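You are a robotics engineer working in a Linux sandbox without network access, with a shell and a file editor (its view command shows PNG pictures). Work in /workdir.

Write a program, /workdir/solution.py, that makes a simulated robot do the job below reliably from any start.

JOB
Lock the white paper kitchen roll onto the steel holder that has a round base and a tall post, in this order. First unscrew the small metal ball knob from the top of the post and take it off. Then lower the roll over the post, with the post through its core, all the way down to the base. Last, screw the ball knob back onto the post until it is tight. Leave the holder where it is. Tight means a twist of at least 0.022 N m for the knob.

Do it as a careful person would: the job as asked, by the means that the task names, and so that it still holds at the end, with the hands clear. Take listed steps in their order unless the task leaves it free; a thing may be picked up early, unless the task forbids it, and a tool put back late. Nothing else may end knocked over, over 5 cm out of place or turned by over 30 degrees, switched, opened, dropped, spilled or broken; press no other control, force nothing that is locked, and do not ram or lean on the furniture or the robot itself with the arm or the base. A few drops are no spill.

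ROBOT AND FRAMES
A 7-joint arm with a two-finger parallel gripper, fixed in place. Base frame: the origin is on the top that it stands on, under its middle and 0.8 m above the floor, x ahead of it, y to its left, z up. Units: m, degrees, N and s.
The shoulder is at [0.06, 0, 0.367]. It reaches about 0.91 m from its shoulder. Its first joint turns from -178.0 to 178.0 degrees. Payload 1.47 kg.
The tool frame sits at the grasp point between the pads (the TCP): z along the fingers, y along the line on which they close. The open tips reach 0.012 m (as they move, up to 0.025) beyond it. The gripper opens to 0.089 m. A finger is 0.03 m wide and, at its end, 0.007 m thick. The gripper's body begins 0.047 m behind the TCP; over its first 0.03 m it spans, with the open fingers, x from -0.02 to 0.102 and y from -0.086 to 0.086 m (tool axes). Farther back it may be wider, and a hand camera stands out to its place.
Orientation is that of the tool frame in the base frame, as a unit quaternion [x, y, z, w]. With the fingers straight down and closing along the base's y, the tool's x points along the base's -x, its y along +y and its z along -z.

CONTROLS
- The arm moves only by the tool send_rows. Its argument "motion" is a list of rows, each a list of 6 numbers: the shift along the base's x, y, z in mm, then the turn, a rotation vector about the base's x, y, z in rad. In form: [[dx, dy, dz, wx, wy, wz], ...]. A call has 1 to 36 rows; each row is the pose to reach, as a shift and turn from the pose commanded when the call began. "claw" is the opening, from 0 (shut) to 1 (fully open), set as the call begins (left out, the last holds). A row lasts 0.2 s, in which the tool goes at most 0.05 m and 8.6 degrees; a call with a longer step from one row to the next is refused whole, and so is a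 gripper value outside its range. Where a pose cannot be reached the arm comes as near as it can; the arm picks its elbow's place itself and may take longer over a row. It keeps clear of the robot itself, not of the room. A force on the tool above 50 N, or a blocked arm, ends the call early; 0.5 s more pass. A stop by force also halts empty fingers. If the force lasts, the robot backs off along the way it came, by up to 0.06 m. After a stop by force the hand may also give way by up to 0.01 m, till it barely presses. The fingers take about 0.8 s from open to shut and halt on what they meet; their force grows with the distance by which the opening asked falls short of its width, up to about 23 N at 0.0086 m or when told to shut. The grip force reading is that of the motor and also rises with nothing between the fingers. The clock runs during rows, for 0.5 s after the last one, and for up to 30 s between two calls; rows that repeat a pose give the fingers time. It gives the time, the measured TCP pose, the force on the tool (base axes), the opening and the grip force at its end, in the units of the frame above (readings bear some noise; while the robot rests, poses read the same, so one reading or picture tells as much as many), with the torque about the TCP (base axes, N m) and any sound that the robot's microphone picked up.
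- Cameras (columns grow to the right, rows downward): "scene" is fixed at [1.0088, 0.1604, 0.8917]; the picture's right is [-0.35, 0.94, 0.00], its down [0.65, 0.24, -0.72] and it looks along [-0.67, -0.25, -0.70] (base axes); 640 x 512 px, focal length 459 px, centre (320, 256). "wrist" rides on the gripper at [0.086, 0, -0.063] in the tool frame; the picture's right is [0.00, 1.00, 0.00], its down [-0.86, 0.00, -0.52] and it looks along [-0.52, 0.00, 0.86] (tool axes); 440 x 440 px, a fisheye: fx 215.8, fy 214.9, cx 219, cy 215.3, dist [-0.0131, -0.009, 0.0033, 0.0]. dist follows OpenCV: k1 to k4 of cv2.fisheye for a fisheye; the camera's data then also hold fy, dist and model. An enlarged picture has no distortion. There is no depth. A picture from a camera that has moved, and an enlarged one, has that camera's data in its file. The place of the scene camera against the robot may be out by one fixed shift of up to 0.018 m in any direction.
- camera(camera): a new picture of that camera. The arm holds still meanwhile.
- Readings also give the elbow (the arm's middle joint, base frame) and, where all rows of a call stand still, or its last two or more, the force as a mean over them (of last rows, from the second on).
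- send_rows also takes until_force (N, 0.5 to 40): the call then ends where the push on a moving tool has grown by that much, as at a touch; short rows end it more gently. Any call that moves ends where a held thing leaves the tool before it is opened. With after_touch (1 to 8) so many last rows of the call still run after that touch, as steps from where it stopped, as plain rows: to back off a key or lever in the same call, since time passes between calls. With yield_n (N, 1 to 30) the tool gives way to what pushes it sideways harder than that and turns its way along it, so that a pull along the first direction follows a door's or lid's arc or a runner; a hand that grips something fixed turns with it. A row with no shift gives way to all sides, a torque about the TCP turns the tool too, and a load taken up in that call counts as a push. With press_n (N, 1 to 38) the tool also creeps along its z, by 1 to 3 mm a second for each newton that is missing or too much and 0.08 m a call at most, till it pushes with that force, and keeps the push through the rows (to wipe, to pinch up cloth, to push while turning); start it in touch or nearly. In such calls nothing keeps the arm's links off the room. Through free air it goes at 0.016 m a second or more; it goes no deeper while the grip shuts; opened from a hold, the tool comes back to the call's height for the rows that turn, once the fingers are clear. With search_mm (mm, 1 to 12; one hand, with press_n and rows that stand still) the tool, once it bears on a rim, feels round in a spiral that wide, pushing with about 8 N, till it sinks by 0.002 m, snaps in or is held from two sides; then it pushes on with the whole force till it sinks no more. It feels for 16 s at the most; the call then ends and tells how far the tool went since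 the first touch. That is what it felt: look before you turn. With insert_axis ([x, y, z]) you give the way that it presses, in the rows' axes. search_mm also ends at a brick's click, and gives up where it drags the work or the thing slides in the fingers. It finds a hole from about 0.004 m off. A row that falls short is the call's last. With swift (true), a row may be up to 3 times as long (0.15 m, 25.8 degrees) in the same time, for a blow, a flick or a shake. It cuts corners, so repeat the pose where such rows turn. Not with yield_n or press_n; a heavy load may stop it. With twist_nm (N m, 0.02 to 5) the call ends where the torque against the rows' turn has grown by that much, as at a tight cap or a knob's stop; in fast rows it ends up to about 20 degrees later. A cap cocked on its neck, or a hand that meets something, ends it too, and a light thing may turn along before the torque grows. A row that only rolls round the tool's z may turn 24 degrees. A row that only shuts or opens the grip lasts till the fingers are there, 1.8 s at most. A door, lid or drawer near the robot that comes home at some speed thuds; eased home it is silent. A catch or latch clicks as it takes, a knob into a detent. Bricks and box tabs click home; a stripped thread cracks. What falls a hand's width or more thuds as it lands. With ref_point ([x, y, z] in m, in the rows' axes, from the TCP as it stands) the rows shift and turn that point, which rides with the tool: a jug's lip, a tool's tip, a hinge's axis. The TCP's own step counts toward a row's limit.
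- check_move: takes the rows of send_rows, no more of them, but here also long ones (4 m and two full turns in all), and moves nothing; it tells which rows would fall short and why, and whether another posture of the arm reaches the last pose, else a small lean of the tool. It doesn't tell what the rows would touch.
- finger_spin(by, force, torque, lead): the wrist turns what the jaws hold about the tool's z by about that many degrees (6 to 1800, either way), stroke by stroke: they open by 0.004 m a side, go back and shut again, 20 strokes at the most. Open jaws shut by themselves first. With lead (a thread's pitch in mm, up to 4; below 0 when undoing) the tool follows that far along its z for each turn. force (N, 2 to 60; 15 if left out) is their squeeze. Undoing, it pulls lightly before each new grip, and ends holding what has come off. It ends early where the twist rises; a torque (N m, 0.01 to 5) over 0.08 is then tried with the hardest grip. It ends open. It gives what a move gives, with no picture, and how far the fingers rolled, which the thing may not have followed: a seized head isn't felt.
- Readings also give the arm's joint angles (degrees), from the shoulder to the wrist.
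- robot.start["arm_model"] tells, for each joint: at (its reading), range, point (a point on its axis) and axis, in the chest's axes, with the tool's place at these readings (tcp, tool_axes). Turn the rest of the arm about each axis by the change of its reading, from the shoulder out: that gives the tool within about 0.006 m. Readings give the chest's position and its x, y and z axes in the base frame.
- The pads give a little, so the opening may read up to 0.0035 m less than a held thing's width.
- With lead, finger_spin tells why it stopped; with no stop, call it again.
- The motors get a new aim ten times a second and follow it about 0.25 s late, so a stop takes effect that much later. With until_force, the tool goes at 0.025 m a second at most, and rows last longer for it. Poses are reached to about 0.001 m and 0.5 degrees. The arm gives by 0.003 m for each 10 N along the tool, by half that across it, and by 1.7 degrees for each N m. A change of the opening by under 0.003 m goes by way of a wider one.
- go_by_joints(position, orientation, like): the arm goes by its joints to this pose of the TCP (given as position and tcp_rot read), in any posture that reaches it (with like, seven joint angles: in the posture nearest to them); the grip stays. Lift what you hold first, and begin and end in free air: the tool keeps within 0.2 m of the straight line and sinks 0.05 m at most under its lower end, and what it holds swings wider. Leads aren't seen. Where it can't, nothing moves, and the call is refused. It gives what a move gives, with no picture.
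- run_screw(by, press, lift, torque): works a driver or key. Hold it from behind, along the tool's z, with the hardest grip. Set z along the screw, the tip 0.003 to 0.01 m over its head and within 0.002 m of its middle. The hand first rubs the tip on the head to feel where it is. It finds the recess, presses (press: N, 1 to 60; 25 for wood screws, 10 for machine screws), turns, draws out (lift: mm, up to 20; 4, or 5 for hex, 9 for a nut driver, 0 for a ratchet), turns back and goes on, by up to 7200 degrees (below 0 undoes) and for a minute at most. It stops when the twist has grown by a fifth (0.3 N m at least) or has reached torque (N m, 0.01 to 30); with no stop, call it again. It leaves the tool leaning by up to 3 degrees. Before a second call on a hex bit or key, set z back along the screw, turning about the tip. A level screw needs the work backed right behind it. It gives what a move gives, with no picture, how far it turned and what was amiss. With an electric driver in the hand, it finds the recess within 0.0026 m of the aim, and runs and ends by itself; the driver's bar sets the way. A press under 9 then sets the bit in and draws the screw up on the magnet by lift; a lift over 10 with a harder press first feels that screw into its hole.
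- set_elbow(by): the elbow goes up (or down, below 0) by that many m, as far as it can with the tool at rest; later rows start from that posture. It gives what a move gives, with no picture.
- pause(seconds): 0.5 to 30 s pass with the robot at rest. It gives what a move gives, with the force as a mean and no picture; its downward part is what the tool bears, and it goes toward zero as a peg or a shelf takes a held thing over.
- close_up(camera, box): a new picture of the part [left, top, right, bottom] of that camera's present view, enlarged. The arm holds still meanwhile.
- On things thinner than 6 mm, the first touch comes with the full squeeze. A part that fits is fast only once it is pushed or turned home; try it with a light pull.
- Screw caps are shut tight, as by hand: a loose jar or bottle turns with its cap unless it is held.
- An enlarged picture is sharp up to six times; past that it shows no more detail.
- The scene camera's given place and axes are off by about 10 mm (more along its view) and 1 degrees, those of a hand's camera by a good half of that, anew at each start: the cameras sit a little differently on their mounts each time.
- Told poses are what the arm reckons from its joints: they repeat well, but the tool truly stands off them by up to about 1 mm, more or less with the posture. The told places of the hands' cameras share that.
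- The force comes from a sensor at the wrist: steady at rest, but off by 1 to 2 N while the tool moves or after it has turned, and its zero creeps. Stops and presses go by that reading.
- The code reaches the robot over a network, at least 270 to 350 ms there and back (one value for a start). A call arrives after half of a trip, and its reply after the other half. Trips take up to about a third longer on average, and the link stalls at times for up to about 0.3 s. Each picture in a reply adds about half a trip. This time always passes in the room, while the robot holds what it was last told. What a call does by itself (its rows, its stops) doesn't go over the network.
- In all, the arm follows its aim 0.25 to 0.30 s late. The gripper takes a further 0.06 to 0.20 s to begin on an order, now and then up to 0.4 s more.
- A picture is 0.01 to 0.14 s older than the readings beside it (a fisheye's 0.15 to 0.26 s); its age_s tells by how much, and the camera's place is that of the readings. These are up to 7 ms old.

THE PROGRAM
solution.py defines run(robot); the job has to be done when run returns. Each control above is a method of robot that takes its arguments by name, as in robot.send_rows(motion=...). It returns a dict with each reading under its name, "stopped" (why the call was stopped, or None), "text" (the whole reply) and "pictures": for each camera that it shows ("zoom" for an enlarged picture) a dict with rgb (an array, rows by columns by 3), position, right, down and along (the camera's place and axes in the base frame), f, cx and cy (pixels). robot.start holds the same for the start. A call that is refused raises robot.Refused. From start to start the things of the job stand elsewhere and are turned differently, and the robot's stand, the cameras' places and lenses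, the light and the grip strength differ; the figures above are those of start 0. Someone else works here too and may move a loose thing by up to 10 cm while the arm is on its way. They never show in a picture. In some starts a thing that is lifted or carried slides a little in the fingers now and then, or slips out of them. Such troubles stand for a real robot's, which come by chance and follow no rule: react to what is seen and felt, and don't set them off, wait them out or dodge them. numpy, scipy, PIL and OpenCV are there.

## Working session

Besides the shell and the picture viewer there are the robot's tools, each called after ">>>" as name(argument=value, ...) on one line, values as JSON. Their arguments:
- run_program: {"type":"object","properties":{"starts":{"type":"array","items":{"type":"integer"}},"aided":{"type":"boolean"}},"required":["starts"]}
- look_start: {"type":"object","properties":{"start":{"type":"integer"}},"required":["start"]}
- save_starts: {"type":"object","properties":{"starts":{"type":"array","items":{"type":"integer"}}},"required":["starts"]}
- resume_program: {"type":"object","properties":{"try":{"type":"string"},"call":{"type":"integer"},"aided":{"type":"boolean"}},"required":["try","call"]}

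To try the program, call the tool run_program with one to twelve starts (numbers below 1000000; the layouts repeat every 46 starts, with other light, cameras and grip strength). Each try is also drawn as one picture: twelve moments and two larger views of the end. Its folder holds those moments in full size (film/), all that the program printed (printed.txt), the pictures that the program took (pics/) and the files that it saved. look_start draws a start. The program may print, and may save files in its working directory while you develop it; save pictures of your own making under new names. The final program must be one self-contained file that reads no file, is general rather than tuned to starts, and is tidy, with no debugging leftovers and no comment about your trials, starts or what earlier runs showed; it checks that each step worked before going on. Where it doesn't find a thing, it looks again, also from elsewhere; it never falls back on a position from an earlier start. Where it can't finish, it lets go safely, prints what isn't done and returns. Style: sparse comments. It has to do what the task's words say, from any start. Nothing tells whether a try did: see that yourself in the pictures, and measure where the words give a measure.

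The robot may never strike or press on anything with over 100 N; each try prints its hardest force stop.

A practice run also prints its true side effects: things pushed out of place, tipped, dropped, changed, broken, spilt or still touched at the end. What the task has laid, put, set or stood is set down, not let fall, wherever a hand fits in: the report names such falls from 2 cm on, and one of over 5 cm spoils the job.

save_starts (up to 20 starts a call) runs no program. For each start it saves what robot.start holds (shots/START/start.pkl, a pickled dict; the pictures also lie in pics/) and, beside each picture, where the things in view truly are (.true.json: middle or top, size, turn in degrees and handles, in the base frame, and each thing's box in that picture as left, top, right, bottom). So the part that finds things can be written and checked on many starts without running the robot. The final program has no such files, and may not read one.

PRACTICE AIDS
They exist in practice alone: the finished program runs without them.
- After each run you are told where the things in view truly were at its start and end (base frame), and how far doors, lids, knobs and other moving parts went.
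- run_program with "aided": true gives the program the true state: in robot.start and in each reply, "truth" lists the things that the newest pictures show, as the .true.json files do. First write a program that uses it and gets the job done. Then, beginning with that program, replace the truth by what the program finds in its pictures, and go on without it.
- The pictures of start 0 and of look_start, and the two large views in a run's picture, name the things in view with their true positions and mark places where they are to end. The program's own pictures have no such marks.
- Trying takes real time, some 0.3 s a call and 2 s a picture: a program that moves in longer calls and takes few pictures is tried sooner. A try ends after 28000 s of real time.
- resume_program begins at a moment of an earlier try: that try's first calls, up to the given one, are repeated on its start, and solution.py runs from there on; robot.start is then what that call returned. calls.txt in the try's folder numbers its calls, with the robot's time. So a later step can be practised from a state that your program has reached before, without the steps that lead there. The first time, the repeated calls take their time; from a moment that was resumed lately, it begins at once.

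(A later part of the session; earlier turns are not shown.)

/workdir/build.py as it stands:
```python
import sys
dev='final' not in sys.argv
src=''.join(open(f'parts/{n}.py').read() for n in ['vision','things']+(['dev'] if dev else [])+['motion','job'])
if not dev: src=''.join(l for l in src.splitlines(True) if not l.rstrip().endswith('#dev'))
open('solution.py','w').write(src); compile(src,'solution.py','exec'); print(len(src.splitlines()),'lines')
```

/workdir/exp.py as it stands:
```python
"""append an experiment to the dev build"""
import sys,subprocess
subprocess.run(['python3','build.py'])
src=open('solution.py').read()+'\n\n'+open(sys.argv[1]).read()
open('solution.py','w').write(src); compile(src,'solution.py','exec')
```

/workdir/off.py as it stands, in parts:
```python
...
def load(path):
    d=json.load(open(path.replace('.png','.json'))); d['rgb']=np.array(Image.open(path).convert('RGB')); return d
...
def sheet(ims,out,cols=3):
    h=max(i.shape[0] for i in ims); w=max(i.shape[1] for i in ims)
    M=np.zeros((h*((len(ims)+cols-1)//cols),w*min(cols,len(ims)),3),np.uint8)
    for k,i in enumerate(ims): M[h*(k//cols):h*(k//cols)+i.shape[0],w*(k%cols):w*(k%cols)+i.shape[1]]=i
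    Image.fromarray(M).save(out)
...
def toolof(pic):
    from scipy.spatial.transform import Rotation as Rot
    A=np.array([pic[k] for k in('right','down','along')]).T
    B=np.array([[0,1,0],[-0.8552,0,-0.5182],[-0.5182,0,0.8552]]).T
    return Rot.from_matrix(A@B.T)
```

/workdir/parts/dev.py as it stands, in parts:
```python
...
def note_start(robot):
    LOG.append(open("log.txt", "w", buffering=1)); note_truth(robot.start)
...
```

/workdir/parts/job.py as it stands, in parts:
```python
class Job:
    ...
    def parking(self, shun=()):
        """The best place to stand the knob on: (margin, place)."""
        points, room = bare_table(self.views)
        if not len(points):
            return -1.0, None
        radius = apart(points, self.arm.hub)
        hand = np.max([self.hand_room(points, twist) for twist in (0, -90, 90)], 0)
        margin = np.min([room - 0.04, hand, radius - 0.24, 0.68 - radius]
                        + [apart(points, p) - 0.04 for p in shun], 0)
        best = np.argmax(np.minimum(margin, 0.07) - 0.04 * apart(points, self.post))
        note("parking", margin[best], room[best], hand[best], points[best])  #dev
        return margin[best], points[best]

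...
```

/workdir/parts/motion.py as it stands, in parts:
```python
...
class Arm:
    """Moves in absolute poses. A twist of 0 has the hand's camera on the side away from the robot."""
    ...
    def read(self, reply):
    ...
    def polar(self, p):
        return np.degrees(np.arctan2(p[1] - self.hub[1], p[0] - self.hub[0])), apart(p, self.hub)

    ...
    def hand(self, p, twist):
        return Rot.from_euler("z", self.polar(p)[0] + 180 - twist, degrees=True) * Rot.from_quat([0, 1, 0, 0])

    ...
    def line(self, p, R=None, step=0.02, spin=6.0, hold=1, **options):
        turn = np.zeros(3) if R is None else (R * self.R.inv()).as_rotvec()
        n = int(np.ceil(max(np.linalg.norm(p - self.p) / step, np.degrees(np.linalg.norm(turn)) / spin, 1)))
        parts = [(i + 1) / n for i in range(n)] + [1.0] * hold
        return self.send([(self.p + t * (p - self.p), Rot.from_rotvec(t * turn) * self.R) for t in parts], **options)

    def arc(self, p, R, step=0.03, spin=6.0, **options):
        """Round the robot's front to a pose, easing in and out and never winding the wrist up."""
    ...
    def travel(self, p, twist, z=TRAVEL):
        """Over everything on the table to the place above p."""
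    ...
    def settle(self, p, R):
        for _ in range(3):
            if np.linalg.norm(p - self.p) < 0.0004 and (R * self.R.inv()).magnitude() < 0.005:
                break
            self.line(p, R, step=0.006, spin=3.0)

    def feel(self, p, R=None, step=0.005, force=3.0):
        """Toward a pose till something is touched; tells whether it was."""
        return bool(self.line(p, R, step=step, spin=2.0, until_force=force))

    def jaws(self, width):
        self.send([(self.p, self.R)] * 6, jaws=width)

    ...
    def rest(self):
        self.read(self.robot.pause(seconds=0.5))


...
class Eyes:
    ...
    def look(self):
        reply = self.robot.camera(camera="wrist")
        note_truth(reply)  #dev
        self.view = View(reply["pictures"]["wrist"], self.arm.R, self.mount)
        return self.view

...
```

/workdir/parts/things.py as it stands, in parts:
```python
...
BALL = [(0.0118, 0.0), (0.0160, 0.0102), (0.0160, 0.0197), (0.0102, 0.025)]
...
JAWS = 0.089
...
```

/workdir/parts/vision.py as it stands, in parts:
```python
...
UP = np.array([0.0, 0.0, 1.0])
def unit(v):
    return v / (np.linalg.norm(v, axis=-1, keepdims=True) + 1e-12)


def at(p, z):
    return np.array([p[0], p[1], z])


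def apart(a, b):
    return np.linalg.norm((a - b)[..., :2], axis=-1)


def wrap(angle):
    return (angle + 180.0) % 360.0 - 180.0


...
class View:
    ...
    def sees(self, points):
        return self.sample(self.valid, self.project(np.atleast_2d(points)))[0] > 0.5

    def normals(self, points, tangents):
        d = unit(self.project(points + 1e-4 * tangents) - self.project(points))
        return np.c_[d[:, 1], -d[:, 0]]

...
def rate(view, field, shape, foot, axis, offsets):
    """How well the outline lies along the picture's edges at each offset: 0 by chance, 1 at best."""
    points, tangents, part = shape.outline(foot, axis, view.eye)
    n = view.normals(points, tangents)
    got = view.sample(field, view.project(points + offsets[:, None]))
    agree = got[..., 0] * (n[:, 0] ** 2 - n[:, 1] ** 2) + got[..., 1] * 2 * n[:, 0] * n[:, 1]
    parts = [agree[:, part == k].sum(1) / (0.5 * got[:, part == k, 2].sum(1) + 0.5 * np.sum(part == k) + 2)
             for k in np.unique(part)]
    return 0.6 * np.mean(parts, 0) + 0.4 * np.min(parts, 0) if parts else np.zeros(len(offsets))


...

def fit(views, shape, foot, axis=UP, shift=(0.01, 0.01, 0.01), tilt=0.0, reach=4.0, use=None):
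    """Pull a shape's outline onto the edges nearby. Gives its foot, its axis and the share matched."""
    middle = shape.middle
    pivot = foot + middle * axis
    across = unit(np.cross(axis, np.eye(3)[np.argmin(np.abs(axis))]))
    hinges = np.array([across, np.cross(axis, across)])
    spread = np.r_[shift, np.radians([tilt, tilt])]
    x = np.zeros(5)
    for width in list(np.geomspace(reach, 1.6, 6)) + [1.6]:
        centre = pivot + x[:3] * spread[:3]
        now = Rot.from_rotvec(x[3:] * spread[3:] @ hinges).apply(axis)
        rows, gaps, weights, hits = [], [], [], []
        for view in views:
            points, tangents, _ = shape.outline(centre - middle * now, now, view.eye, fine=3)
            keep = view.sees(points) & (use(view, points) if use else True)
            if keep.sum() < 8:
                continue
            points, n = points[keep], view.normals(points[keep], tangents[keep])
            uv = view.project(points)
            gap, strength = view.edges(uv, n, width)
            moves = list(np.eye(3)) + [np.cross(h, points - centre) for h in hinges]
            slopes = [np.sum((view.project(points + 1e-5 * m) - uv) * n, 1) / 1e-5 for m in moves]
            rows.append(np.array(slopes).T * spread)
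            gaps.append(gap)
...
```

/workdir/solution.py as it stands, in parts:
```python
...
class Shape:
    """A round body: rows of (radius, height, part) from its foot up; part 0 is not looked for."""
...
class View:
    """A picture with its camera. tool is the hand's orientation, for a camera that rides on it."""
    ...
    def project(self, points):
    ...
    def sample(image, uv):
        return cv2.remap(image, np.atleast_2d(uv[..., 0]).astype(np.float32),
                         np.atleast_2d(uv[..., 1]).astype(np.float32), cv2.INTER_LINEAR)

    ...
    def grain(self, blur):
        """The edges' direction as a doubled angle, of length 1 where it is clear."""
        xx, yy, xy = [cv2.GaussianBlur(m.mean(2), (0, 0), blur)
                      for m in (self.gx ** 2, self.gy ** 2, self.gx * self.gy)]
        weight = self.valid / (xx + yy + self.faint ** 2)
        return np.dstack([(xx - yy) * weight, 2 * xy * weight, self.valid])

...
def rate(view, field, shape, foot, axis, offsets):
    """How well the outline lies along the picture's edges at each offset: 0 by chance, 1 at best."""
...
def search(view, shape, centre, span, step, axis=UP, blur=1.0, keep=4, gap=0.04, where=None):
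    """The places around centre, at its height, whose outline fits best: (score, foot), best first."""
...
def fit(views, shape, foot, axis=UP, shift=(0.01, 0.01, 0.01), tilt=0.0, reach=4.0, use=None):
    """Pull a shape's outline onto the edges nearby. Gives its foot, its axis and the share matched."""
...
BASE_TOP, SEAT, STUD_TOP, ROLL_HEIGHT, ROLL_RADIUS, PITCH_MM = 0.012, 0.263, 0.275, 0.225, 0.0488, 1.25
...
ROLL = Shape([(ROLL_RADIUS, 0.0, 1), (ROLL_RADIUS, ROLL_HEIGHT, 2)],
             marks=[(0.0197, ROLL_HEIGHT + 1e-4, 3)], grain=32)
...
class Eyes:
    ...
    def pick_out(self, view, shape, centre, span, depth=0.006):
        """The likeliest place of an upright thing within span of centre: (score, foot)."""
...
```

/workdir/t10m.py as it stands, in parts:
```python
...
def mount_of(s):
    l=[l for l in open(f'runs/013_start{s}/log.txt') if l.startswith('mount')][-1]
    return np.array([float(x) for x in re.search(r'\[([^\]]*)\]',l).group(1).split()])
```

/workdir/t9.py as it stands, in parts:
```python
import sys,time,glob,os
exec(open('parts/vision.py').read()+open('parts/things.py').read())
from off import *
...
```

>>> run_program(starts=[4], aided=true)

```text
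start 4: the program ran to its end; ended at 110 s after 50 calls; force stops 0; side effects: roll stand roll is still touched; picture: runs/020_start4/film.png
truly, at the start (base frame, m): kitchen roll stand middle [0.231, -0.045, 0.138], turned -121.0 degrees; kitchen roll middle [0.426, 0.015, 0.113], turned -141.0 degrees; knob middle [0.231, -0.045, 0.275], turned -121.0 degrees
truly, at the end (base frame, m): kitchen roll stand middle [0.231, -0.045, 0.138], turned -121.0 degrees; kitchen roll middle [0.558, -0.046, 0.397], turned -60.0 degrees; knob middle [0.231, -0.045, 0.275], turned -121.0 degrees
pushed [0.589, 0.039, 0.05] 90 -82.0 [0.4512 0.0203 0.331 ] 0.0888 [-1.3  0.2 -0.3]
above [0.589, 0.039, 0.05] 90 -82.0 [0.5894 0.0391 0.4003] 0.0888 [-0.7  0.2 -0.1]
aligned [0.589, 0.039, 0.05] 90 -82.0 [0.5891 0.0387 0.3999] 0.0888 [-1.4 -0.1 -0.6]
low [0.589, 0.039, 0.05] 90 -82.0 [0.5889 0.0383 0.15  ] 0.0888 [-0.9 -0.4 -0.3]
touch True [0.5902 0.039  0.0818] [-0.5  0.4  0.3]
0.076 False [0.5893 0.0393 0.0787] [ 0.31 -0.66  3.78] 0.0892
0.072 False [0.5903 0.0393 0.0745] [-0.93 -0.61  9.1 ] 0.0892
0.068 False [0.5901 0.0368 0.0693] [-0.2  -2.61 11.01] 0.0895
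0.064 False [0.5888 0.0446 0.0649] [-0.66  3.09 12.07] 0.0892
0.06 False [0.5862 0.0376 0.055 ] [0.16 2.32 5.13] 0.0892
0.055 False [0.5878 0.0375 0.0543] [-1.38  0.6   5.14] 0.0892
0.05 False [0.5898 0.0379 0.0523] [-3.69 -1.57  9.36] 0.0892
shut [0.589, 0.041, 0.05] 90 -82.0 [0.5907 0.0377 0.0527] 0.0829 [-1.95 -1.01  8.83]
lifted [0.587, 0.042, 0.074] 90 -82.0 [0.5892 0.0387 0.0781] 0.081 [ 0.08  0.04 -1.53]
high [0.588, 0.042, 0.196] 90 -82.0 [0.5896 0.0386 0.2004] 0.081 [ 0.   0.3 -1.8]
pitch 0 [0.556, -0.002, 0.216] 90 0.0 [ 0.5598 -0.0003  0.2194] 0.081 [ 0.5  0.1 -1.5]
[-9.7, 13.5, 10.0, 119.1, -3.2, 47.5, -87.6]
pitch 40 [0.556, 0.001, 0.217] 50 -48.0 [ 0.5598 -0.0002  0.2206] 0.081 [-0.2 -0.7 -1.1]
[-29.4, 22.4, 15.6, 112.1, 37.2, 63.6, -126.8]
pitch 80 [0.557, 0.004, 0.217] 10 -60.0 [0.5604 0.0002 0.2195] 0.0818 [-0.3 -1.2 -0.8]
[-43.1, 45.0, 20.2, 99.4, 53.0, 89.0, -141.3]
touch True
down [0.556, 0.003, 0.119] 10 -60.0 [ 0.5599 -0.0001  0.1216] 0.0818 [ 0.2 -0.4  0. ]
[-41.1, 58.7, 18.4, 93.0, 50.2, 84.8, -146.9]
open [0.558, 0.003, 0.119] 10 -60.0 [ 0.5597 -0.0002  0.1216] 0.0892 [-0.06 -0.37  0.14]
back [0.558, -0.047, 0.128] 10 -60.0 [ 0.5597 -0.05    0.1301] 0.0892 [ 0.3  0.2 -1.5]
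up [0.558, -0.046, 0.397] 10 -60.0 [ 0.5599 -0.0491  0.3997] 0.0892 [ 0.1 -0.1 -1.9]
```

```bash
cd /workdir && cp runs/020_start4/lie.pkl lie2.pkl && cp runs/019_start8/lie.pkl lie3.pkl; sed -n 1,16p runs/020_start4/calls.txt | tr '\n' ';'; cat > ex/lie.py <<'E'
def fake_arm(robot):
    arm = Arm.__new__(Arm); arm.robot = robot; arm.hub = np.array([0.06,0,0.367]); arm.holding=None; arm.read(robot.start); return arm
def run(robot):
    import pickle
    note_start(robot)
    arm = fake_arm(robot); eyes = Eyes(arm); data=[]
    def pitched(p,tw,pi): return arm.hand(p,tw)*Rot.from_euler("y",pi,degrees=True)
    def roll(tag):
        eyes.look(); t=TRUTH["roll"]; data.append((tag,eyes.view.pic,arm.R.as_quat(),t)); print(tag,t["centre"],t["tilt"],t["yaw"],arm.p,arm.opening,arm.force); return np.array(t["centre"]),t
    try:
        c,t=roll("start")
        yaw=(t["yaw"]-90+90)%180-90; a=np.array([np.cos(np.radians(yaw)),np.sin(np.radians(yaw)),0])
        tw=wrap(arm.polar(c)[0]-yaw); g=c+0.058*a; R=arm.hand(c,tw)
        arm.travel(g,tw); arm.arc(at(g,0.3),R); arm.line(at(g,0.12),R); roll("low")
        print(arm.feel(at(g,0.058),R,step=0.003,force=25)); arm.rest(); print(arm.p,arm.force)
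        arm.jaws(0); roll("shut")
        arm.line(at(arm.p,0.25),step=0.01); roll("high")
        s=np.array([0.56,0.0,0.25])
        arm.arc(s,pitched(s,-90,0),step=0.015,spin=4)
        arm.line(s,pitched(s,-90,82),spin=3); roll("pitched")
        print("touch",arm.feel(at(s,0.15),step=0.002,force=2.5)); roll("down")
        arm.jaws(JAWS); roll("open")
        back=-unit(arm.R.apply(UP)*[1,1,0])
        for _ in range(3):
            arm.line(arm.p-0.023*UP+0.007*back,step=0.003,hold=2); roll("slide"); print(arm.joints)
        arm.line(arm.p+0.04*back,step=0.003); roll("back")
        arm.line(at(arm.p,0.4)); roll("up")
    finally:
        pickle.dump(data,open("lie.pkl","wb"))
E
python3 exp.py ex/lie.py; cat t17.py t18.py
```

```text
1 3.5 s go_by_joints;2 6.4 s send_rows;3 9.8 s send_rows;4 13.3 s send_rows;5 15.8 s send_rows;6 16.2 s camera;7 18.5 s send_rows;8 21.3 s go_by_joints;9 21.7 s camera;10 24.8 s go_by_joints;11 25.1 s camera;12 27.7 s send_rows;13 30.4 s send_rows;14 30.8 s camera;15 35.8 s send_rows;16 37.5 s send_rows;1117 lines
from solution import *
from off import *
import pickle,time
from multiprocessing import Pool
M=np.array([-0.0002,0.0051,-0.0052,-0.0015,0.0024,-0.0014])
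def axis_of(tag,t):
    if t['tilt']>150: return -UP
    a=np.radians(t['yaw']-90); return np.array([np.cos(a),np.sin(a),0])*(-1 if t['yaw']==-147 else 1)
tip=[(tag,View(pic,Rot.from_quat(q),M),np.array(t['centre']),axis_of(tag,t)) for tag,pic,q,t in pickle.load(open('tip.pkl','rb')) if tag!='held']
old=[('up',v,foot+0.0125*UP,UP) for f,v,foot,R,tcp in pickle.load(open('knobs.pkl','rb')) if foot[2]<0.02]
def level(n,full=360): return [np.array([np.cos(a),np.sin(a),0]) for a in np.radians(np.arange(n)*full/n)]
def classify(v,c,span=0.005,depth=0.01):
    out=[]; px=v.pic['f']/np.linalg.norm(c-v.eye); field=v.grain(0.9)
    for a in [UP,-UP]+level(16):
        s,f=snap(v,KNOB,c-KNOB.middle*a,a,span,depth)
        f,a2,sh=fit([v],KNOB,f,a,shift=[depth/2]*3,tilt=2 if a[2] else 8,reach=max(0.002*px,3))
        out.append((float(rate(v,field,KNOB,f,a2,np.zeros((1,3)))[0]),f+KNOB.middle*a2,a2))
    out.sort(key=lambda o:-o[0]); return out
def job(k):
    tag,v,c,ax=(tip+old)[k]; t=time.time()
    if tag.endswith('far'):
        res=[]
        for axes in ([UP],[UP,-UP]+level(6)):
            al=[]
            for a in axes:
                step=2*np.linalg.norm(c-v.eye)/v.pic['f']
                al+=[(s,f+KNOB.middle*a) for s,f in search(v,KNOB,at(c,0.0145)+[0.01,0.013,0]-KNOB.middle*a,0.15,step,axis=a,blur=1.2,gap=0.02)]
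            res.append((round(max([s for s,p in al if apart(p,c)<0.01],default=0),2),round(max(s for s,p in al if apart(p,c)>0.02),2)))
        return tag,'true/false',res,round(time.time()-t,1)
    o=classify(v,c+[0.002,-0.002,0.002]); s,p,a=o[0]
    other=max(x[0] for x in o if x[2]@a<0.8)
    return tag,round(s,2),'next',round(other,2),'angle',round(np.degrees(np.arccos(min(1,a@ax)))),((p-c)*1000).round(1).tolist(),round(time.time()-t,1)
if __name__=='__main__':
    for r in Pool(2).map(job,range(len(tip+old))): print(*r)
from t17 import *
P=Shape([(r,z,1) for r,z in BALL])
far=[d for d in tip if d[0].endswith('far')]
for s,w,z,c in ((0,'092','093',[0.584,0.044,0.0125]),(4,'102','103',[0.696,-0.092,0.0125]),(6,'093','094',[0.415,-0.292,0.0125]),(6,'114','115',[0.342,-0.285,0.0125])):
    far.append(('up',View(load(f'runs/013_start{s}/pics/{z}_zoom.png'),toolof(load(f'runs/013_start{s}/pics/{w}_wrist.png')),__import__('t10m').mount_of(s)),np.array(c),UP))
ims=[]
for tag,v,c,ax in far:
    res=[]
    for axes,blur in (([UP],1.2),([UP],2.0),([UP,-UP]+level(8),1.2),([UP,-UP]+level(8),1.8),([UP]+level(4,180),1.5)):
        al=[]
        for a in axes:
            step=2*np.linalg.norm(c-v.eye)/v.pic['f']
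            al+=[(s,f+KNOB.middle*a) for s,f in search(v,P,at(c,0.0145)+[0.01,0.013,0]-KNOB.middle*a,0.15,step,axis=a,blur=blur,gap=0.02)]
        bad=max([x for x in al if apart(x[1],c)>0.02],key=lambda x:x[0])
        res.append((round(max([s for s,p in al if apart(p,c)<0.01],default=0),2),round(bad[0],2)))
    print(tag,res); ims.append(draw(v,[(P,bad[1]-0.0125*UP,UP)]))
sheet(ims,'a.png',5)
```

>>> resume_program(try="020_start4", call=10, aided=true)

```text
start 4: the program ran to its end; ended at 93 s after 28 calls; force stops 0; side effects: roll stand roll is still touched; picture: runs/021_start4/film.png
truly, at the start (base frame, m): kitchen roll stand middle [0.231, -0.045, 0.138], turned -121.0 degrees; kitchen roll middle [0.426, 0.015, 0.113], turned -141.0 degrees; knob middle [0.231, -0.045, 0.275], turned -121.0 degrees
truly, at the end (base frame, m): kitchen roll stand middle [0.231, -0.045, 0.138], turned -121.0 degrees; kitchen roll middle [0.56, -0.046, 0.399], turned -60.0 degrees; knob middle [0.231, -0.045, 0.275], turned -121.0 degrees
start [0.589, 0.039, 0.05] 90 -82.0 [0.5892 0.0387 0.3999] 0.0888 [-1.4 -0.1 -0.6]
low [0.589, 0.039, 0.05] 90 -82.0 [0.6464 0.0474 0.1201] 0.0888 [-1.2 -0.1 -0.2]
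False
[0.649  0.0476 0.062 ] [1.03 0.41 5.83]
shut [0.588, 0.039, 0.05] 90 -82.0 [0.6481 0.0469 0.0626] 0.0821 [ 0.19 -0.27  7.21]
high [0.586, 0.039, 0.233] 90 -82.0 [0.6459 0.047  0.2456] 0.0818 [ 0.1  0.2 -1.7]
pitched [0.559, 0.004, 0.187] 8 -60.0 [ 0.5601 -0.0008  0.2496] 0.0818 [ 0.  -1.4 -0.8]
touch True
down [0.559, 0.005, 0.118] 8 -59.0 [0.5599 0.0005 0.1807] 0.0818 [-0.1 -0.3 -0.1]
open [0.559, -0.001, 0.117] 5 -60.0 [0.5599 0.0004 0.1808] 0.0892 [-0.13 -0.54  0.35]
slide [0.561, -0.001, 0.113] 0 -60.0 [ 0.5615 -0.0075  0.1619] 0.0892 [ 0.1  -2.39 10.32]
[-39.8, 54.6, 15.4, 93.2, 53.4, 90.7, -145.8]
slide [0.561, -0.002, 0.113] 0 -60.0 [ 0.561  -0.0117  0.1374] 0.0892 [0.6  1.08 7.04]
[-39.7, 58.4, 15.0, 90.6, 52.4, 90.4, -146.9]
slide [0.561, -0.005, 0.113] 0 -60.0 [ 0.5611 -0.019   0.1145] 0.0892 [0.33 0.72 6.89]
[-39.7, 62.4, 14.5, 87.3, 51.3, 90.6, -147.6]
back [0.56, -0.046, 0.113] 0 -60.0 [ 0.5601 -0.0609  0.1121] 0.0892 [0.3 0.  1.5]
up [0.56, -0.046, 0.4] 0 -60.0 [ 0.5598 -0.0606  0.399 ] 0.0892 [-0.1 -0.5 -1.5]
```

```bash
cd /workdir && cat off.py mont.py t10m.py | cut -c1-220; ls runs
```

```text
import json,sys,numpy as np,cv2,pickle
from PIL import Image
def load(path):
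    d=json.load(open(path.replace('.png','.json'))); d['rgb']=np.array(Image.open(path).convert('RGB')); return d
def draw(view,items,scale=1):
    im=cv2.resize(view.rgb,None,fx=scale,fy=scale,interpolation=cv2.INTER_CUBIC).copy()
    for k,(shape,foot,axis) in enumerate(items):
        p,t,_=shape.outline(foot,axis,view.eye,fine=2)
        for u in (view.project(p)+0.5)*scale-0.5:
            if np.abs(u).max()<5000: cv2.circle(im,(int(round(u[0])),int(round(u[1]))),1,[(255,0,0),(0,255,0),(0,200,255),(255,0,255)][k%4],-1)
    return im
def sheet(ims,out,cols=3):
    h=max(i.shape[0] for i in ims); w=max(i.shape[1] for i in ims)
    M=np.zeros((h*((len(ims)+cols-1)//cols),w*min(cols,len(ims)),3),np.uint8)
    for k,i in enumerate(ims): M[h*(k//cols):h*(k//cols)+i.shape[0],w*(k%cols):w*(k%cols)+i.shape[1]]=i
    Image.fromarray(M).save(out)
import glob,re,ast
def run11(s):
    """pictures of run 011 by tag, with truth"""
    d=f'runs/011_start{s}'; files=sorted(glob.glob(d+'/pics/*.png'))[2:]
    lines=[l for l in open(d+'/printed.txt') if ' t None ' in l]
    groups=[]
    for f in files:
        if 'zoom' in f: groups[-1].append(f)
        else: groups.append([f])
    out=[]
    for l,g in zip(lines,groups):
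        tag=l.split(' t None')[0]; p=np.array([float(x) for x in re.search(r'\[([^\]]*)\]',l).group(1).split()])
        tr={a.strip():(np.array(b),c) for a,b,c in ast.literal_eval(l[l.rindex('[('):])} if '[(' in l else {}
        out.append((tag,p,tr,g))
    return out
S11=[0,4,5,6,11,14,15,16,17,26,31,34]
def toolof(pic):
    from scipy.spatial.transform import Rotation as Rot
    A=np.array([pic[k] for k in('right','down','along')]).T
    B=np.array([[0,1,0],[-0.8552,0,-0.5182],[-0.5182,0,0.8552]]).T
    return Rot.from_matrix(A@B.T)
import sys
from PIL import Image, ImageDraw
def mont(files,out,cols=3,cell=None):
    ims=[Image.open(f).convert('RGB') for f in files]
    if cell: ims=[i.resize((cell,int(i.height*cell/i.width)),Image.LANCZOS) for i in ims]
    w=max(i.width for i in ims); h=max(i.height for i in ims)
    M=Image.new('RGB',(w*min(cols,len(ims)),h*((len(ims)+cols-1)//cols)))
    for k,i in enumerate(ims):
        M.paste(i,(w*(k%cols),h*(k//cols))); ImageDraw.Draw(M).text((w*(k%cols)+3,h*(k//cols)+3),'/'.join(files[k].split('/')[-3::2]),fill=(255,0,0))
    M.save(out)
if __name__=='__main__':
    mont(sys.argv[4:],sys.argv[1],int(sys.argv[2]),int(sys.argv[3]) or None)
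from solution import *
from off import *
import re
def mount_of(s):
    l=[l for l in open(f'runs/013_start{s}/log.txt') if l.startswith('mount')][-1]
    return np.array([float(x) for x in re.search(r'\[([^\]]*)\]',l).group(1).split()])
003_start8
004_start8
005_start8
006_start8
007_start8
008_start8
009_start8
010_start8
011_start0
011_start11
011_start14
011_start15
011_start16
011_start17
011_start26
011_start31
011_start34
011_start4
011_start5
011_start6
012_start14
012_start15
012_start26
013_start0
013_start15
013_start26
013_start4
013_start6
013_start8
014_start0
015_start0
016_start0
017_start8
018_start8
019_start8
020_start4
021_start4
```

```bash
cd /workdir && cp runs/021_start4/lie.pkl lie4.pkl && python3 - <<'E'
s=open('ex/lie.py').read()
old=s[s.index('        arm.jaws(JAWS); roll("open")'):s.index('        arm.line(arm.p+0.04*back')]
new='''        back=-unit(arm.R.apply(UP)*[1,1,0])
        arm.line(arm.p-0.03*UP+0.009*back,step=0.003,hold=2); roll("slide shut")
        arm.jaws(JAWS); roll("open")
        for _ in range(3):
            arm.line(arm.p-0.02*UP+0.007*back,step=0.003,hold=2); roll("slide"); print(arm.joints)
'''
s=s.replace(old,new).replace("0.058*a","0.068*a").replace("-90,82","-90,86").replace("at(g,0.058)","at(g,0.06)")
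open('ex/lie.py','w').write(s)
E
python3 exp.py ex/lie.py
```

```text
1117 lines
```

>>> resume_program(try="020_start4", call=10, aided=true)

```text
start 4: the program crashed; ended at 72 s after 17 calls; force stops 0; side effects: roll stand roll is still touched; picture: runs/022_start4/film.png
truly, at the start (base frame, m): kitchen roll stand middle [0.231, -0.045, 0.138], turned -121.0 degrees; kitchen roll middle [0.426, 0.015, 0.113], turned -141.0 degrees; knob middle [0.231, -0.045, 0.275], turned -121.0 degrees
truly, at the end (base frame, m): kitchen roll stand middle [0.231, -0.045, 0.138], turned -121.0 degrees; kitchen roll middle [0.563, 0.068, 0.113], turned -109.0 degrees; bun top middle [0.613, 0.241, 0.031]; lettuce leaf middle [0.5, 0.238, 0.025], its own corners [[0.467, 0.195, 0.024], [0.52, 0.19, 0.022], [0.546, 0.275, 0.037], [0.461, 0.268, 0.03]], 100% lying open; lettuce leaf middle [0.496, 0.237, 0.021], its own corners [[0.445, 0.212, 0.019], [0.529, 0.186, 0.021], [0.524, 0.278, 0.027], [0.449, 0.276, 0.023]], 100% lying open; tomato slice middle [0.394, 0.21, 0.022]; bamboo board middle [0.43, 0.276, 0.01], turned 5.0 degrees; bun bottom middle [0.268, 0.218, 0.028]; bun top middle [0.595, 0.369, 0.03]; slotted turner middle [0.862, 0.172, 0.02], turned 0.0 degrees; tomato slice middle [0.38, 0.345, 0.022]
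start [0.589, 0.039, 0.05] 90 -82.0 [0.5892 0.0387 0.3999] 0.0888 [-1.4 -0.1 -0.6]
low [0.589, 0.039, 0.05] 90 -82.0 [0.6566 0.0486 0.1193] 0.0888 [-0.9 -0.1 -0.2]
True
[0.6613 0.0503 0.0751] [-1.98  0.14  5.31]
shut [0.59, 0.038, 0.049] 90 -82.0 [0.6618 0.0494 0.0763] 0.0825 [-0.31  0.13  5.93]
high [0.661, 0.048, 0.141] 23 -151.0 [0.6605 0.0497 0.246 ] 0.0759 [-0.3 -0.3 -1.5]
pitched [0.562, 0.047, 0.177] 5 -71.0 [ 0.5602 -0.0006  0.2495] 0.0747 [-0.3 -1.1 -0.7]
touch True
down [0.562, 0.047, 0.116] 5 -71.0 [0.56   0.0002 0.189 ] 0.0747 [ 0.3 -0.1  0. ]
Traceback (most recent call last):
  File "solution.py", line 1142, in run
    arm.line(arm.p-0.03*UP+0.009*back,step=0.003,hold=2); roll("slide shut")
    ~~~~~~~~^^^^^^^^^^^^^^^^^^^^^^^^^^^^^^^^^^^^^^^^^^^^
  File "solution.py", line 442, in line
    return self.send([(self.p + t * (p - self.p), Rot.from_rotvec(t * turn) * self.R) for t in parts], **options)
           ~~~~~~~~~^^^^^^^^^^^^^^^^^^^^^^^^^^^^^^^^^^^^^^^^^^^^^^^^^^^^^^^^^^^^^^^^^^^^^^^^^^^^^^^^^^^^^^^^^^^^^
  File "solution.py", line 430, in send
    raise Trouble(f"the arm was {stopped}")
<run_path>.Trouble: the arm was stopped in row 9: the held thing left the tool; the commanded pose is now the measured one
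```

```bash
cd /workdir && cp runs/022_start4/lie.pkl lie5.pkl && python3 - <<'E'
s=open('ex/lie.py').read()
s=s.replace('        print(arm.feel(at(g,0.06),R,step=0.003,force=25)); arm.rest(); print(arm.p,arm.force)','''        arm.settle(at(g,0.095),R)
        for _ in range(4):
            hit=arm.feel(at(g,0.058),R,step=0.0015,force=22); print(hit,arm.p,arm.force)
            if arm.p[2]<0.063: break''').replace("0.068*a","0.06*a")
open('ex/lie.py','w').write(s)
E
python3 exp.py ex/lie.py
```

```text
1117 lines
```

>>> resume_program(try="020_start4", call=10, aided=true)

```text
start 4: the program ran to its end; ended at 107 s after 34 calls; force stops 0; side effects: none; picture: runs/023_start4/film.png
truly, at the start (base frame, m): kitchen roll stand middle [0.231, -0.045, 0.138], turned -121.0 degrees; kitchen roll middle [0.426, 0.015, 0.113], turned -141.0 degrees; knob middle [0.231, -0.045, 0.275], turned -121.0 degrees
truly, at the end (base frame, m): kitchen roll stand middle [0.231, -0.045, 0.138], turned -121.0 degrees; kitchen roll middle [0.559, -0.009, 0.113], turned -70.0 degrees; knob middle [0.231, -0.045, 0.275], turned -121.0 degrees
start [0.589, 0.039, 0.05] 90 -82.0 [0.5892 0.0387 0.3999] 0.0888 [-1.4 -0.1 -0.6]
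low [0.589, 0.039, 0.05] 90 -82.0 [0.6484 0.0474 0.1204] 0.0888 [-1.2 -0.1 -0.4]
True [0.6517 0.0492 0.07  ] [-0.3  0.1  0.1]
False [0.6528 0.0505 0.0671] [-1.4  3.1 11.4]
False [0.6522 0.0501 0.0628] [ 0.9  4.7 15.9]
shut [0.587, 0.036, 0.051] 90 -82.0 [0.6504 0.0448 0.0584] 0.0847 [ 2.33  2.   12.49]
high [0.581, 0.036, 0.233] 90 -81.0 [0.6447 0.0446 0.241 ] 0.0836 [-0.1 -0.2 -1.7]
pitched [0.559, 0.004, 0.185] 4 -68.0 [0.5598 0.0004 0.2497] 0.0836 [ 0.  -1.6 -0.7]
touch True
down [0.559, 0.004, 0.116] 4 -68.0 [0.56   0.0002 0.1803] 0.0836 [-0.1  0.1  0. ]
slide shut [0.561, 0.003, 0.113] 0 -61.0 [ 0.5621 -0.0053  0.1599] 0.0818 [-1.42  2.04 19.87]
open [0.562, 0.003, 0.113] 0 -61.0 [ 0.562  -0.0054  0.1596] 0.0892 [-0.54  0.42  0.25]
slide [0.561, 0.0, 0.113] 0 -61.0 [ 0.5614 -0.0142  0.1332] 0.0892 [-0.27  2.26  6.98]
[-40.3, 62.0, 15.1, 87.8, 53.2, 93.4, -147.2]
slide [0.561, -0.003, 0.113] 0 -61.0 [ 0.5609 -0.0214  0.1133] 0.0892 [0.16 2.01 7.15]
[-40.4, 65.6, 14.7, 84.5, 52.1, 93.8, -147.8]
slide [0.561, -0.004, 0.113] 0 -64.0 [ 0.5613 -0.0301  0.0927] 0.0892 [ 0.83 -0.25  3.89]
[-40.5, 69.5, 14.3, 80.5, 51.0, 94.3, -148.3]
back [0.559, -0.009, 0.113] 0 -70.0 [ 0.5603 -0.0696  0.0899] 0.0888 [0.  0.1 0. ]
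up [0.559, -0.009, 0.113] 0 -70.0 [ 0.5599 -0.07    0.4003] 0.0888 [-0.4  0.3  0.1]
```

```bash
cd /workdir && cp runs/023_start4/lie.pkl lie6.pkl && python3 build.py && cat > t19.py <<'E'
from solution import *
from off import *
import pickle,time,t10m
from multiprocessing import Pool
LY=Shape([(ROLL_RADIUS,0,1),(ROLL_RADIUS,0.001,2),(ROLL_RADIUS,ROLL_HEIGHT,3)],grain=32)
def level(n,full=360): return [np.array([np.cos(a),np.sin(a),0]) for a in np.radians(np.arange(n)*full/n)]
data=[]
for k,s in ((1,8),(2,4),(3,8),(4,4),(5,4),(6,4)):
    for tag,pic,q,t in pickle.load(open(f'lie{k}.pkl','rb')):
        if tag in ('from holder','above','aligned','low','pushed','up') and t['centre'][2]<0.12 and not (k>3 and k!=6):
            data.append((f'{k} {tag}',View(pic,Rot.from_quat(q),t10m.mount_of(s)),t))
def white(view,p):
    ring=view.project(p+0.02*np.array(level(8)))
    return view.sample(view.pale,ring).min()>0.55
def lying(view,centre,span):
    tone=cv2.GaussianBlur(view.rgb.min(2).astype(np.float32),(0,0),1); view.pale=tone/np.percentile(tone,97)*view.valid
    found=[]
    step=2*np.linalg.norm(centre-view.eye)/view.pic['f']
    for a in level(24,180):
        half=LY.middle*a
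        found+=[(s,f,a) for s,f in search(view,LY,at(centre,ROLL_RADIUS)-half,span,step,axis=a,blur=1.5,keep=1,where=lambda f: white(view,f+half))]
    out=[]; field=view.grain(0.9)
    for s,f,a in sorted(found,key=lambda o:-o[0])[:5]:
        f,a,sh=fit([view],LY,f,a,shift=(0.01,0.01,0.004),tilt=4,reach=5)
        out.append((float(rate(view,field,LY,f,a,np.zeros((1,3)))[0]),s,f+LY.middle*a,a))
    return sorted(out,key=lambda o:-o[0])
def job(k):
    tag,v,t=data[k]; c=np.array(t['centre']); t0=time.time()
    o=lying(v,at(c,0)+[0.05,-0.04,0],0.3)
    class E: pass
    st=Eyes.pick_out(E,v,ROLL,at(c,0)+[0.05,-0.04,0],0.3,0.015)
    if not o: return tag,'none',t['tilt'],'standing',round(st[0],2)
    s,s0,m,a=o[0]
    return tag,t['tilt'],round(s,2),round(s0,2),((m-c)*1000).round(1).tolist(),round((np.degrees(np.arctan2(a[1],a[0]))-t['yaw'])%180-90,1),round(a[2],3),'standing',round(st[0],2),round(time.time()-t0,1)
if __name__=='__main__':
    for r in Pool(2).map(job,range(len(data))): print(*r)
E
python3 t19.py
```

```text
1117 linesmultiprocessing.pool.RemoteTraceback: 
"""
Traceback (most recent call last):
  File "/workdir/t19.py", line 31, in job
    st=Eyes.pick_out(E,v,ROLL,at(c,0)+[0.05,-0.04,0],0.3,0.015)
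  File "/workdir/solution.py", line 559, in pick_out
    found = search(view, shape, centre, span, step, blur=1.2, gap=0.015)
  File "/workdir/solution.py", line 190, in search
    scores.append(rate(view, field, shape, foot, axis, within))
                  ~~~~^^^^^^^^^^^^^^^^^^^^^^^^^^^^^^^^^^^^^^^^
  File "/workdir/solution.py", line 172, in rate
    got = view.sample(field, view.project(points + offsets[:, None]))
  File "/workdir/solution.py", line 133, in sample
    return cv2.remap(image, np.atleast_2d(uv[..., 0]).astype(np.float32),
           ~~~~~~~~~^^^^^^^^^^^^^^^^^^^^^^^^^^^^^^^^^^^^^^^^^^^^^^^^^^^^^
cv2.error: OpenCV(4.12.0) /io/opencv/modules/imgproc/src/imgwarp.cpp:1703: error: (-215:Assertion failed) !_map1.empty() in function 'remap'

"""

The above exception was the direct cause of the following exception:

Traceback (most recent call last):
  File "/workdir/t19.py", line 36, in <module>
    for r in Pool(2).map(job,range(len(data))): print(*r)
             ~~~~~~~~~~~^^^^^^^^^^^^^^^^^^^^^^
cv2.error: OpenCV(4.12.0) /io/opencv/modules/imgproc/src/imgwarp.cpp:1703: error: (-215:Assertion failed) !_map1.empty() in function 'remap'
```

```bash
cd /workdir && python3 - <<'E'
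s=open('parts/vision.py').read()
s=s.replace('''    n = view.normals(points, tangents)
    got =''','''    if not len(points):
        return np.zeros(len(offsets))
    n = view.normals(points, tangents)
    got =''').replace('''    return 0.6 * np.mean(parts, 0) + 0.4 * np.min(parts, 0) if parts else np.zeros(len(offsets))''','''    return 0.6 * np.mean(parts, 0) + 0.4 * np.min(parts, 0)''')
s=s.replace('''            keep = view.sees(points) & (use(view, points) if use else True)
            if keep.sum() < 8:''','''            keep = view.sees(points) if len(points) else []
            if np.sum(keep) < 8:''').replace(", reach=4.0, use=None):",", reach=4.0):")
open('parts/vision.py','w').write(s)
E
grep -n "use=" parts/*.py; python3 build.py && python3 t19.py
```

```text
1119 lines
1 from holder 90 0.23 0.19 [-47.8, -4.1, -0.3] 0.5 0.046 standing 0.36 0.9
1 above 90 0.74 0.3 [1.3, 0.2, 0.3] 1.3 -0.012 standing 0.34 1.6
1 aligned 90 0.66 0.28 [0.4, 0.5, -2.2] 1.0 0.011 standing 0.34 1.9
1 low 90 0.69 0.46 [0.1, -0.5, -0.0] -0.3 0.005 standing 0.11 3.7
2 pushed 90 0.3 0.29 [-0.5, -2.3, -0.5] -0.5 -0.009 standing 0.28 1.5
2 above 90 0.75 0.69 [0.1, -0.4, -0.7] -0.5 -0.004 standing 0.33 1.4
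2 aligned 90 0.75 0.72 [4.7, 0.0, 3.2] -0.8 -0.053 standing 0.38 1.7
2 low 90 0.76 0.74 [-0.9, -1.0, 0.9] -0.1 0.021 standing 0.15 2.4
3 pushed 90 0.32 0.33 [-0.5, -0.7, -1.3] -0.1 0.001 standing 0.33 1.9
3 above 90 0.67 0.37 [1.4, 1.2, -1.6] -1.2 -0.044 standing 0.33 1.5
3 aligned 90 0.71 0.39 [-0.1, -0.1, -0.7] 1.1 0.016 standing 0.3 1.7
6 low 90 0.39 0.46 [-0.5, -0.1, 1.9] -0.3 0.001 standing 0.13 2.9
6 up 0 0.31 0.37 [4.2, 134.6, -63.5] 39.6 0.002 standing 0.46 0.9
```

```bash
cd /workdir && cat > t20.py <<'E'
from t17 import *
P=Shape([(r,z,1) for r,z in BALL])
far=[d for d in tip if d[0].endswith('far')]
for s,w,z,c in ((0,'092','093',[0.584,0.044,0.0125]),(4,'102','103',[0.696,-0.092,0.0125]),(6,'093','094',[0.415,-0.292,0.0125]),(6,'114','115',[0.342,-0.285,0.0125])):
    far.append(('up',View(load(f'runs/013_start{s}/pics/{z}_zoom.png'),toolof(load(f'runs/013_start{s}/pics/{w}_wrist.png')),__import__('t10m').mount_of(s)),np.array(c),UP))
def look(v,m):
    disc=np.array([(x,y) for x in range(-4,5) for y in range(-4,5) if x*x+y*y<=17])*0.0027
    rgb=v.sample(v.rgb,v.project(m+disc@v.axes[:2]))[0].astype(float); g=rgb.mean(1)/np.percentile(v.rgb.mean(2),95)
    return np.round([np.subtract(*np.percentile(g,[90,10])),np.mean((g>0.35)&(g<0.82)),np.median(np.ptp(rgb,axis=1)/(rgb.max(1)+20))],2).tolist()
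ims=[]
for tag,v,c,ax in far:
    step=2*np.linalg.norm(c-v.eye)/v.pic['f']
    al=[(s,f+P.middle*UP) for s,f in search(v,P,at(c,0.002)+[0.01,0.013,0],0.15,step,blur=1.2,keep=6,gap=0.02)]
    print(tag,*[('TRUE' if apart(p,c)<0.01 else '')+f'{s:.2f}{look(v,p)}' for s,p in al[:5]])
    u=v.project(c).astype(int); ims.append(cv2.resize(v.rgb[max(u[1]-40,0):u[1]+40,max(u[0]-40,0):u[0]+40],(200,200),interpolation=cv2.INTER_CUBIC))
sheet(ims,'a.png',5)
E
python3 t20.py
```

```text
lying far TRUE0.54[0.6, 0.77, 0.02] 0.45[0.02, 0.0, 0.19] 0.44[0.04, 0.05, 0.19] 0.44[0.07, 0.04, 0.19] 0.39[0.03, 0.0, 0.19]
lying far 0.50[0.04, 0.0, 0.19] TRUE0.49[0.59, 0.75, 0.02] 0.44[0.04, 0.0, 0.18] 0.42[0.02, 0.0, 0.19] 0.38[0.02, 0.0, 0.19]
lying far TRUE0.63[0.6, 0.72, 0.02] 0.45[0.02, 0.0, 0.19] 0.40[0.04, 0.04, 0.16] 0.40[0.03, 0.0, 0.19] 0.40[0.04, 0.0, 0.18]
second far TRUE0.45[0.37, 0.79, 0.02] 0.41[0.05, 0.0, 0.14] 0.38[0.02, 0.0, 0.17] 0.37[0.03, 0.0, 0.17] 0.37[0.05, 0.05, 0.18]
third far TRUE0.54[0.73, 0.67, 0.02] 0.40[0.05, 0.0, 0.14] 0.40[0.05, 0.04, 0.18] 0.39[0.02, 0.0, 0.17] 0.37[0.05, 0.0, 0.16]
up TRUE0.71[0.53, 0.75, 0.02] 0.41[0.02, 0.0, 0.15] 0.39[0.05, 0.07, 0.18] 0.38[0.02, 0.0, 0.18] 0.38[0.02, 0.0, 0.17]
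up TRUE0.87[0.62, 0.74, 0.02] 0.48[0.03, 0.0, 0.17] 0.43[0.02, 0.0, 0.18] 0.43[0.03, 0.0, 0.16] 0.41[0.02, 0.0, 0.18]
up TRUE0.82[0.38, 0.86, 0.04] 0.44[0.05, 1.0, 0.18] 0.44[0.06, 0.0, 0.16] 0.42[0.03, 0.0, 0.14] 0.39[0.02, 0.0, 0.14]
up TRUE0.85[0.61, 0.6, 0.02] 0.38[0.06, 0.0, 0.16] 0.37[0.01, 0.0, 0.17] 0.32[0.03, 0.0, 0.16] 0.32[0.07, 0.0, 0.16]
```

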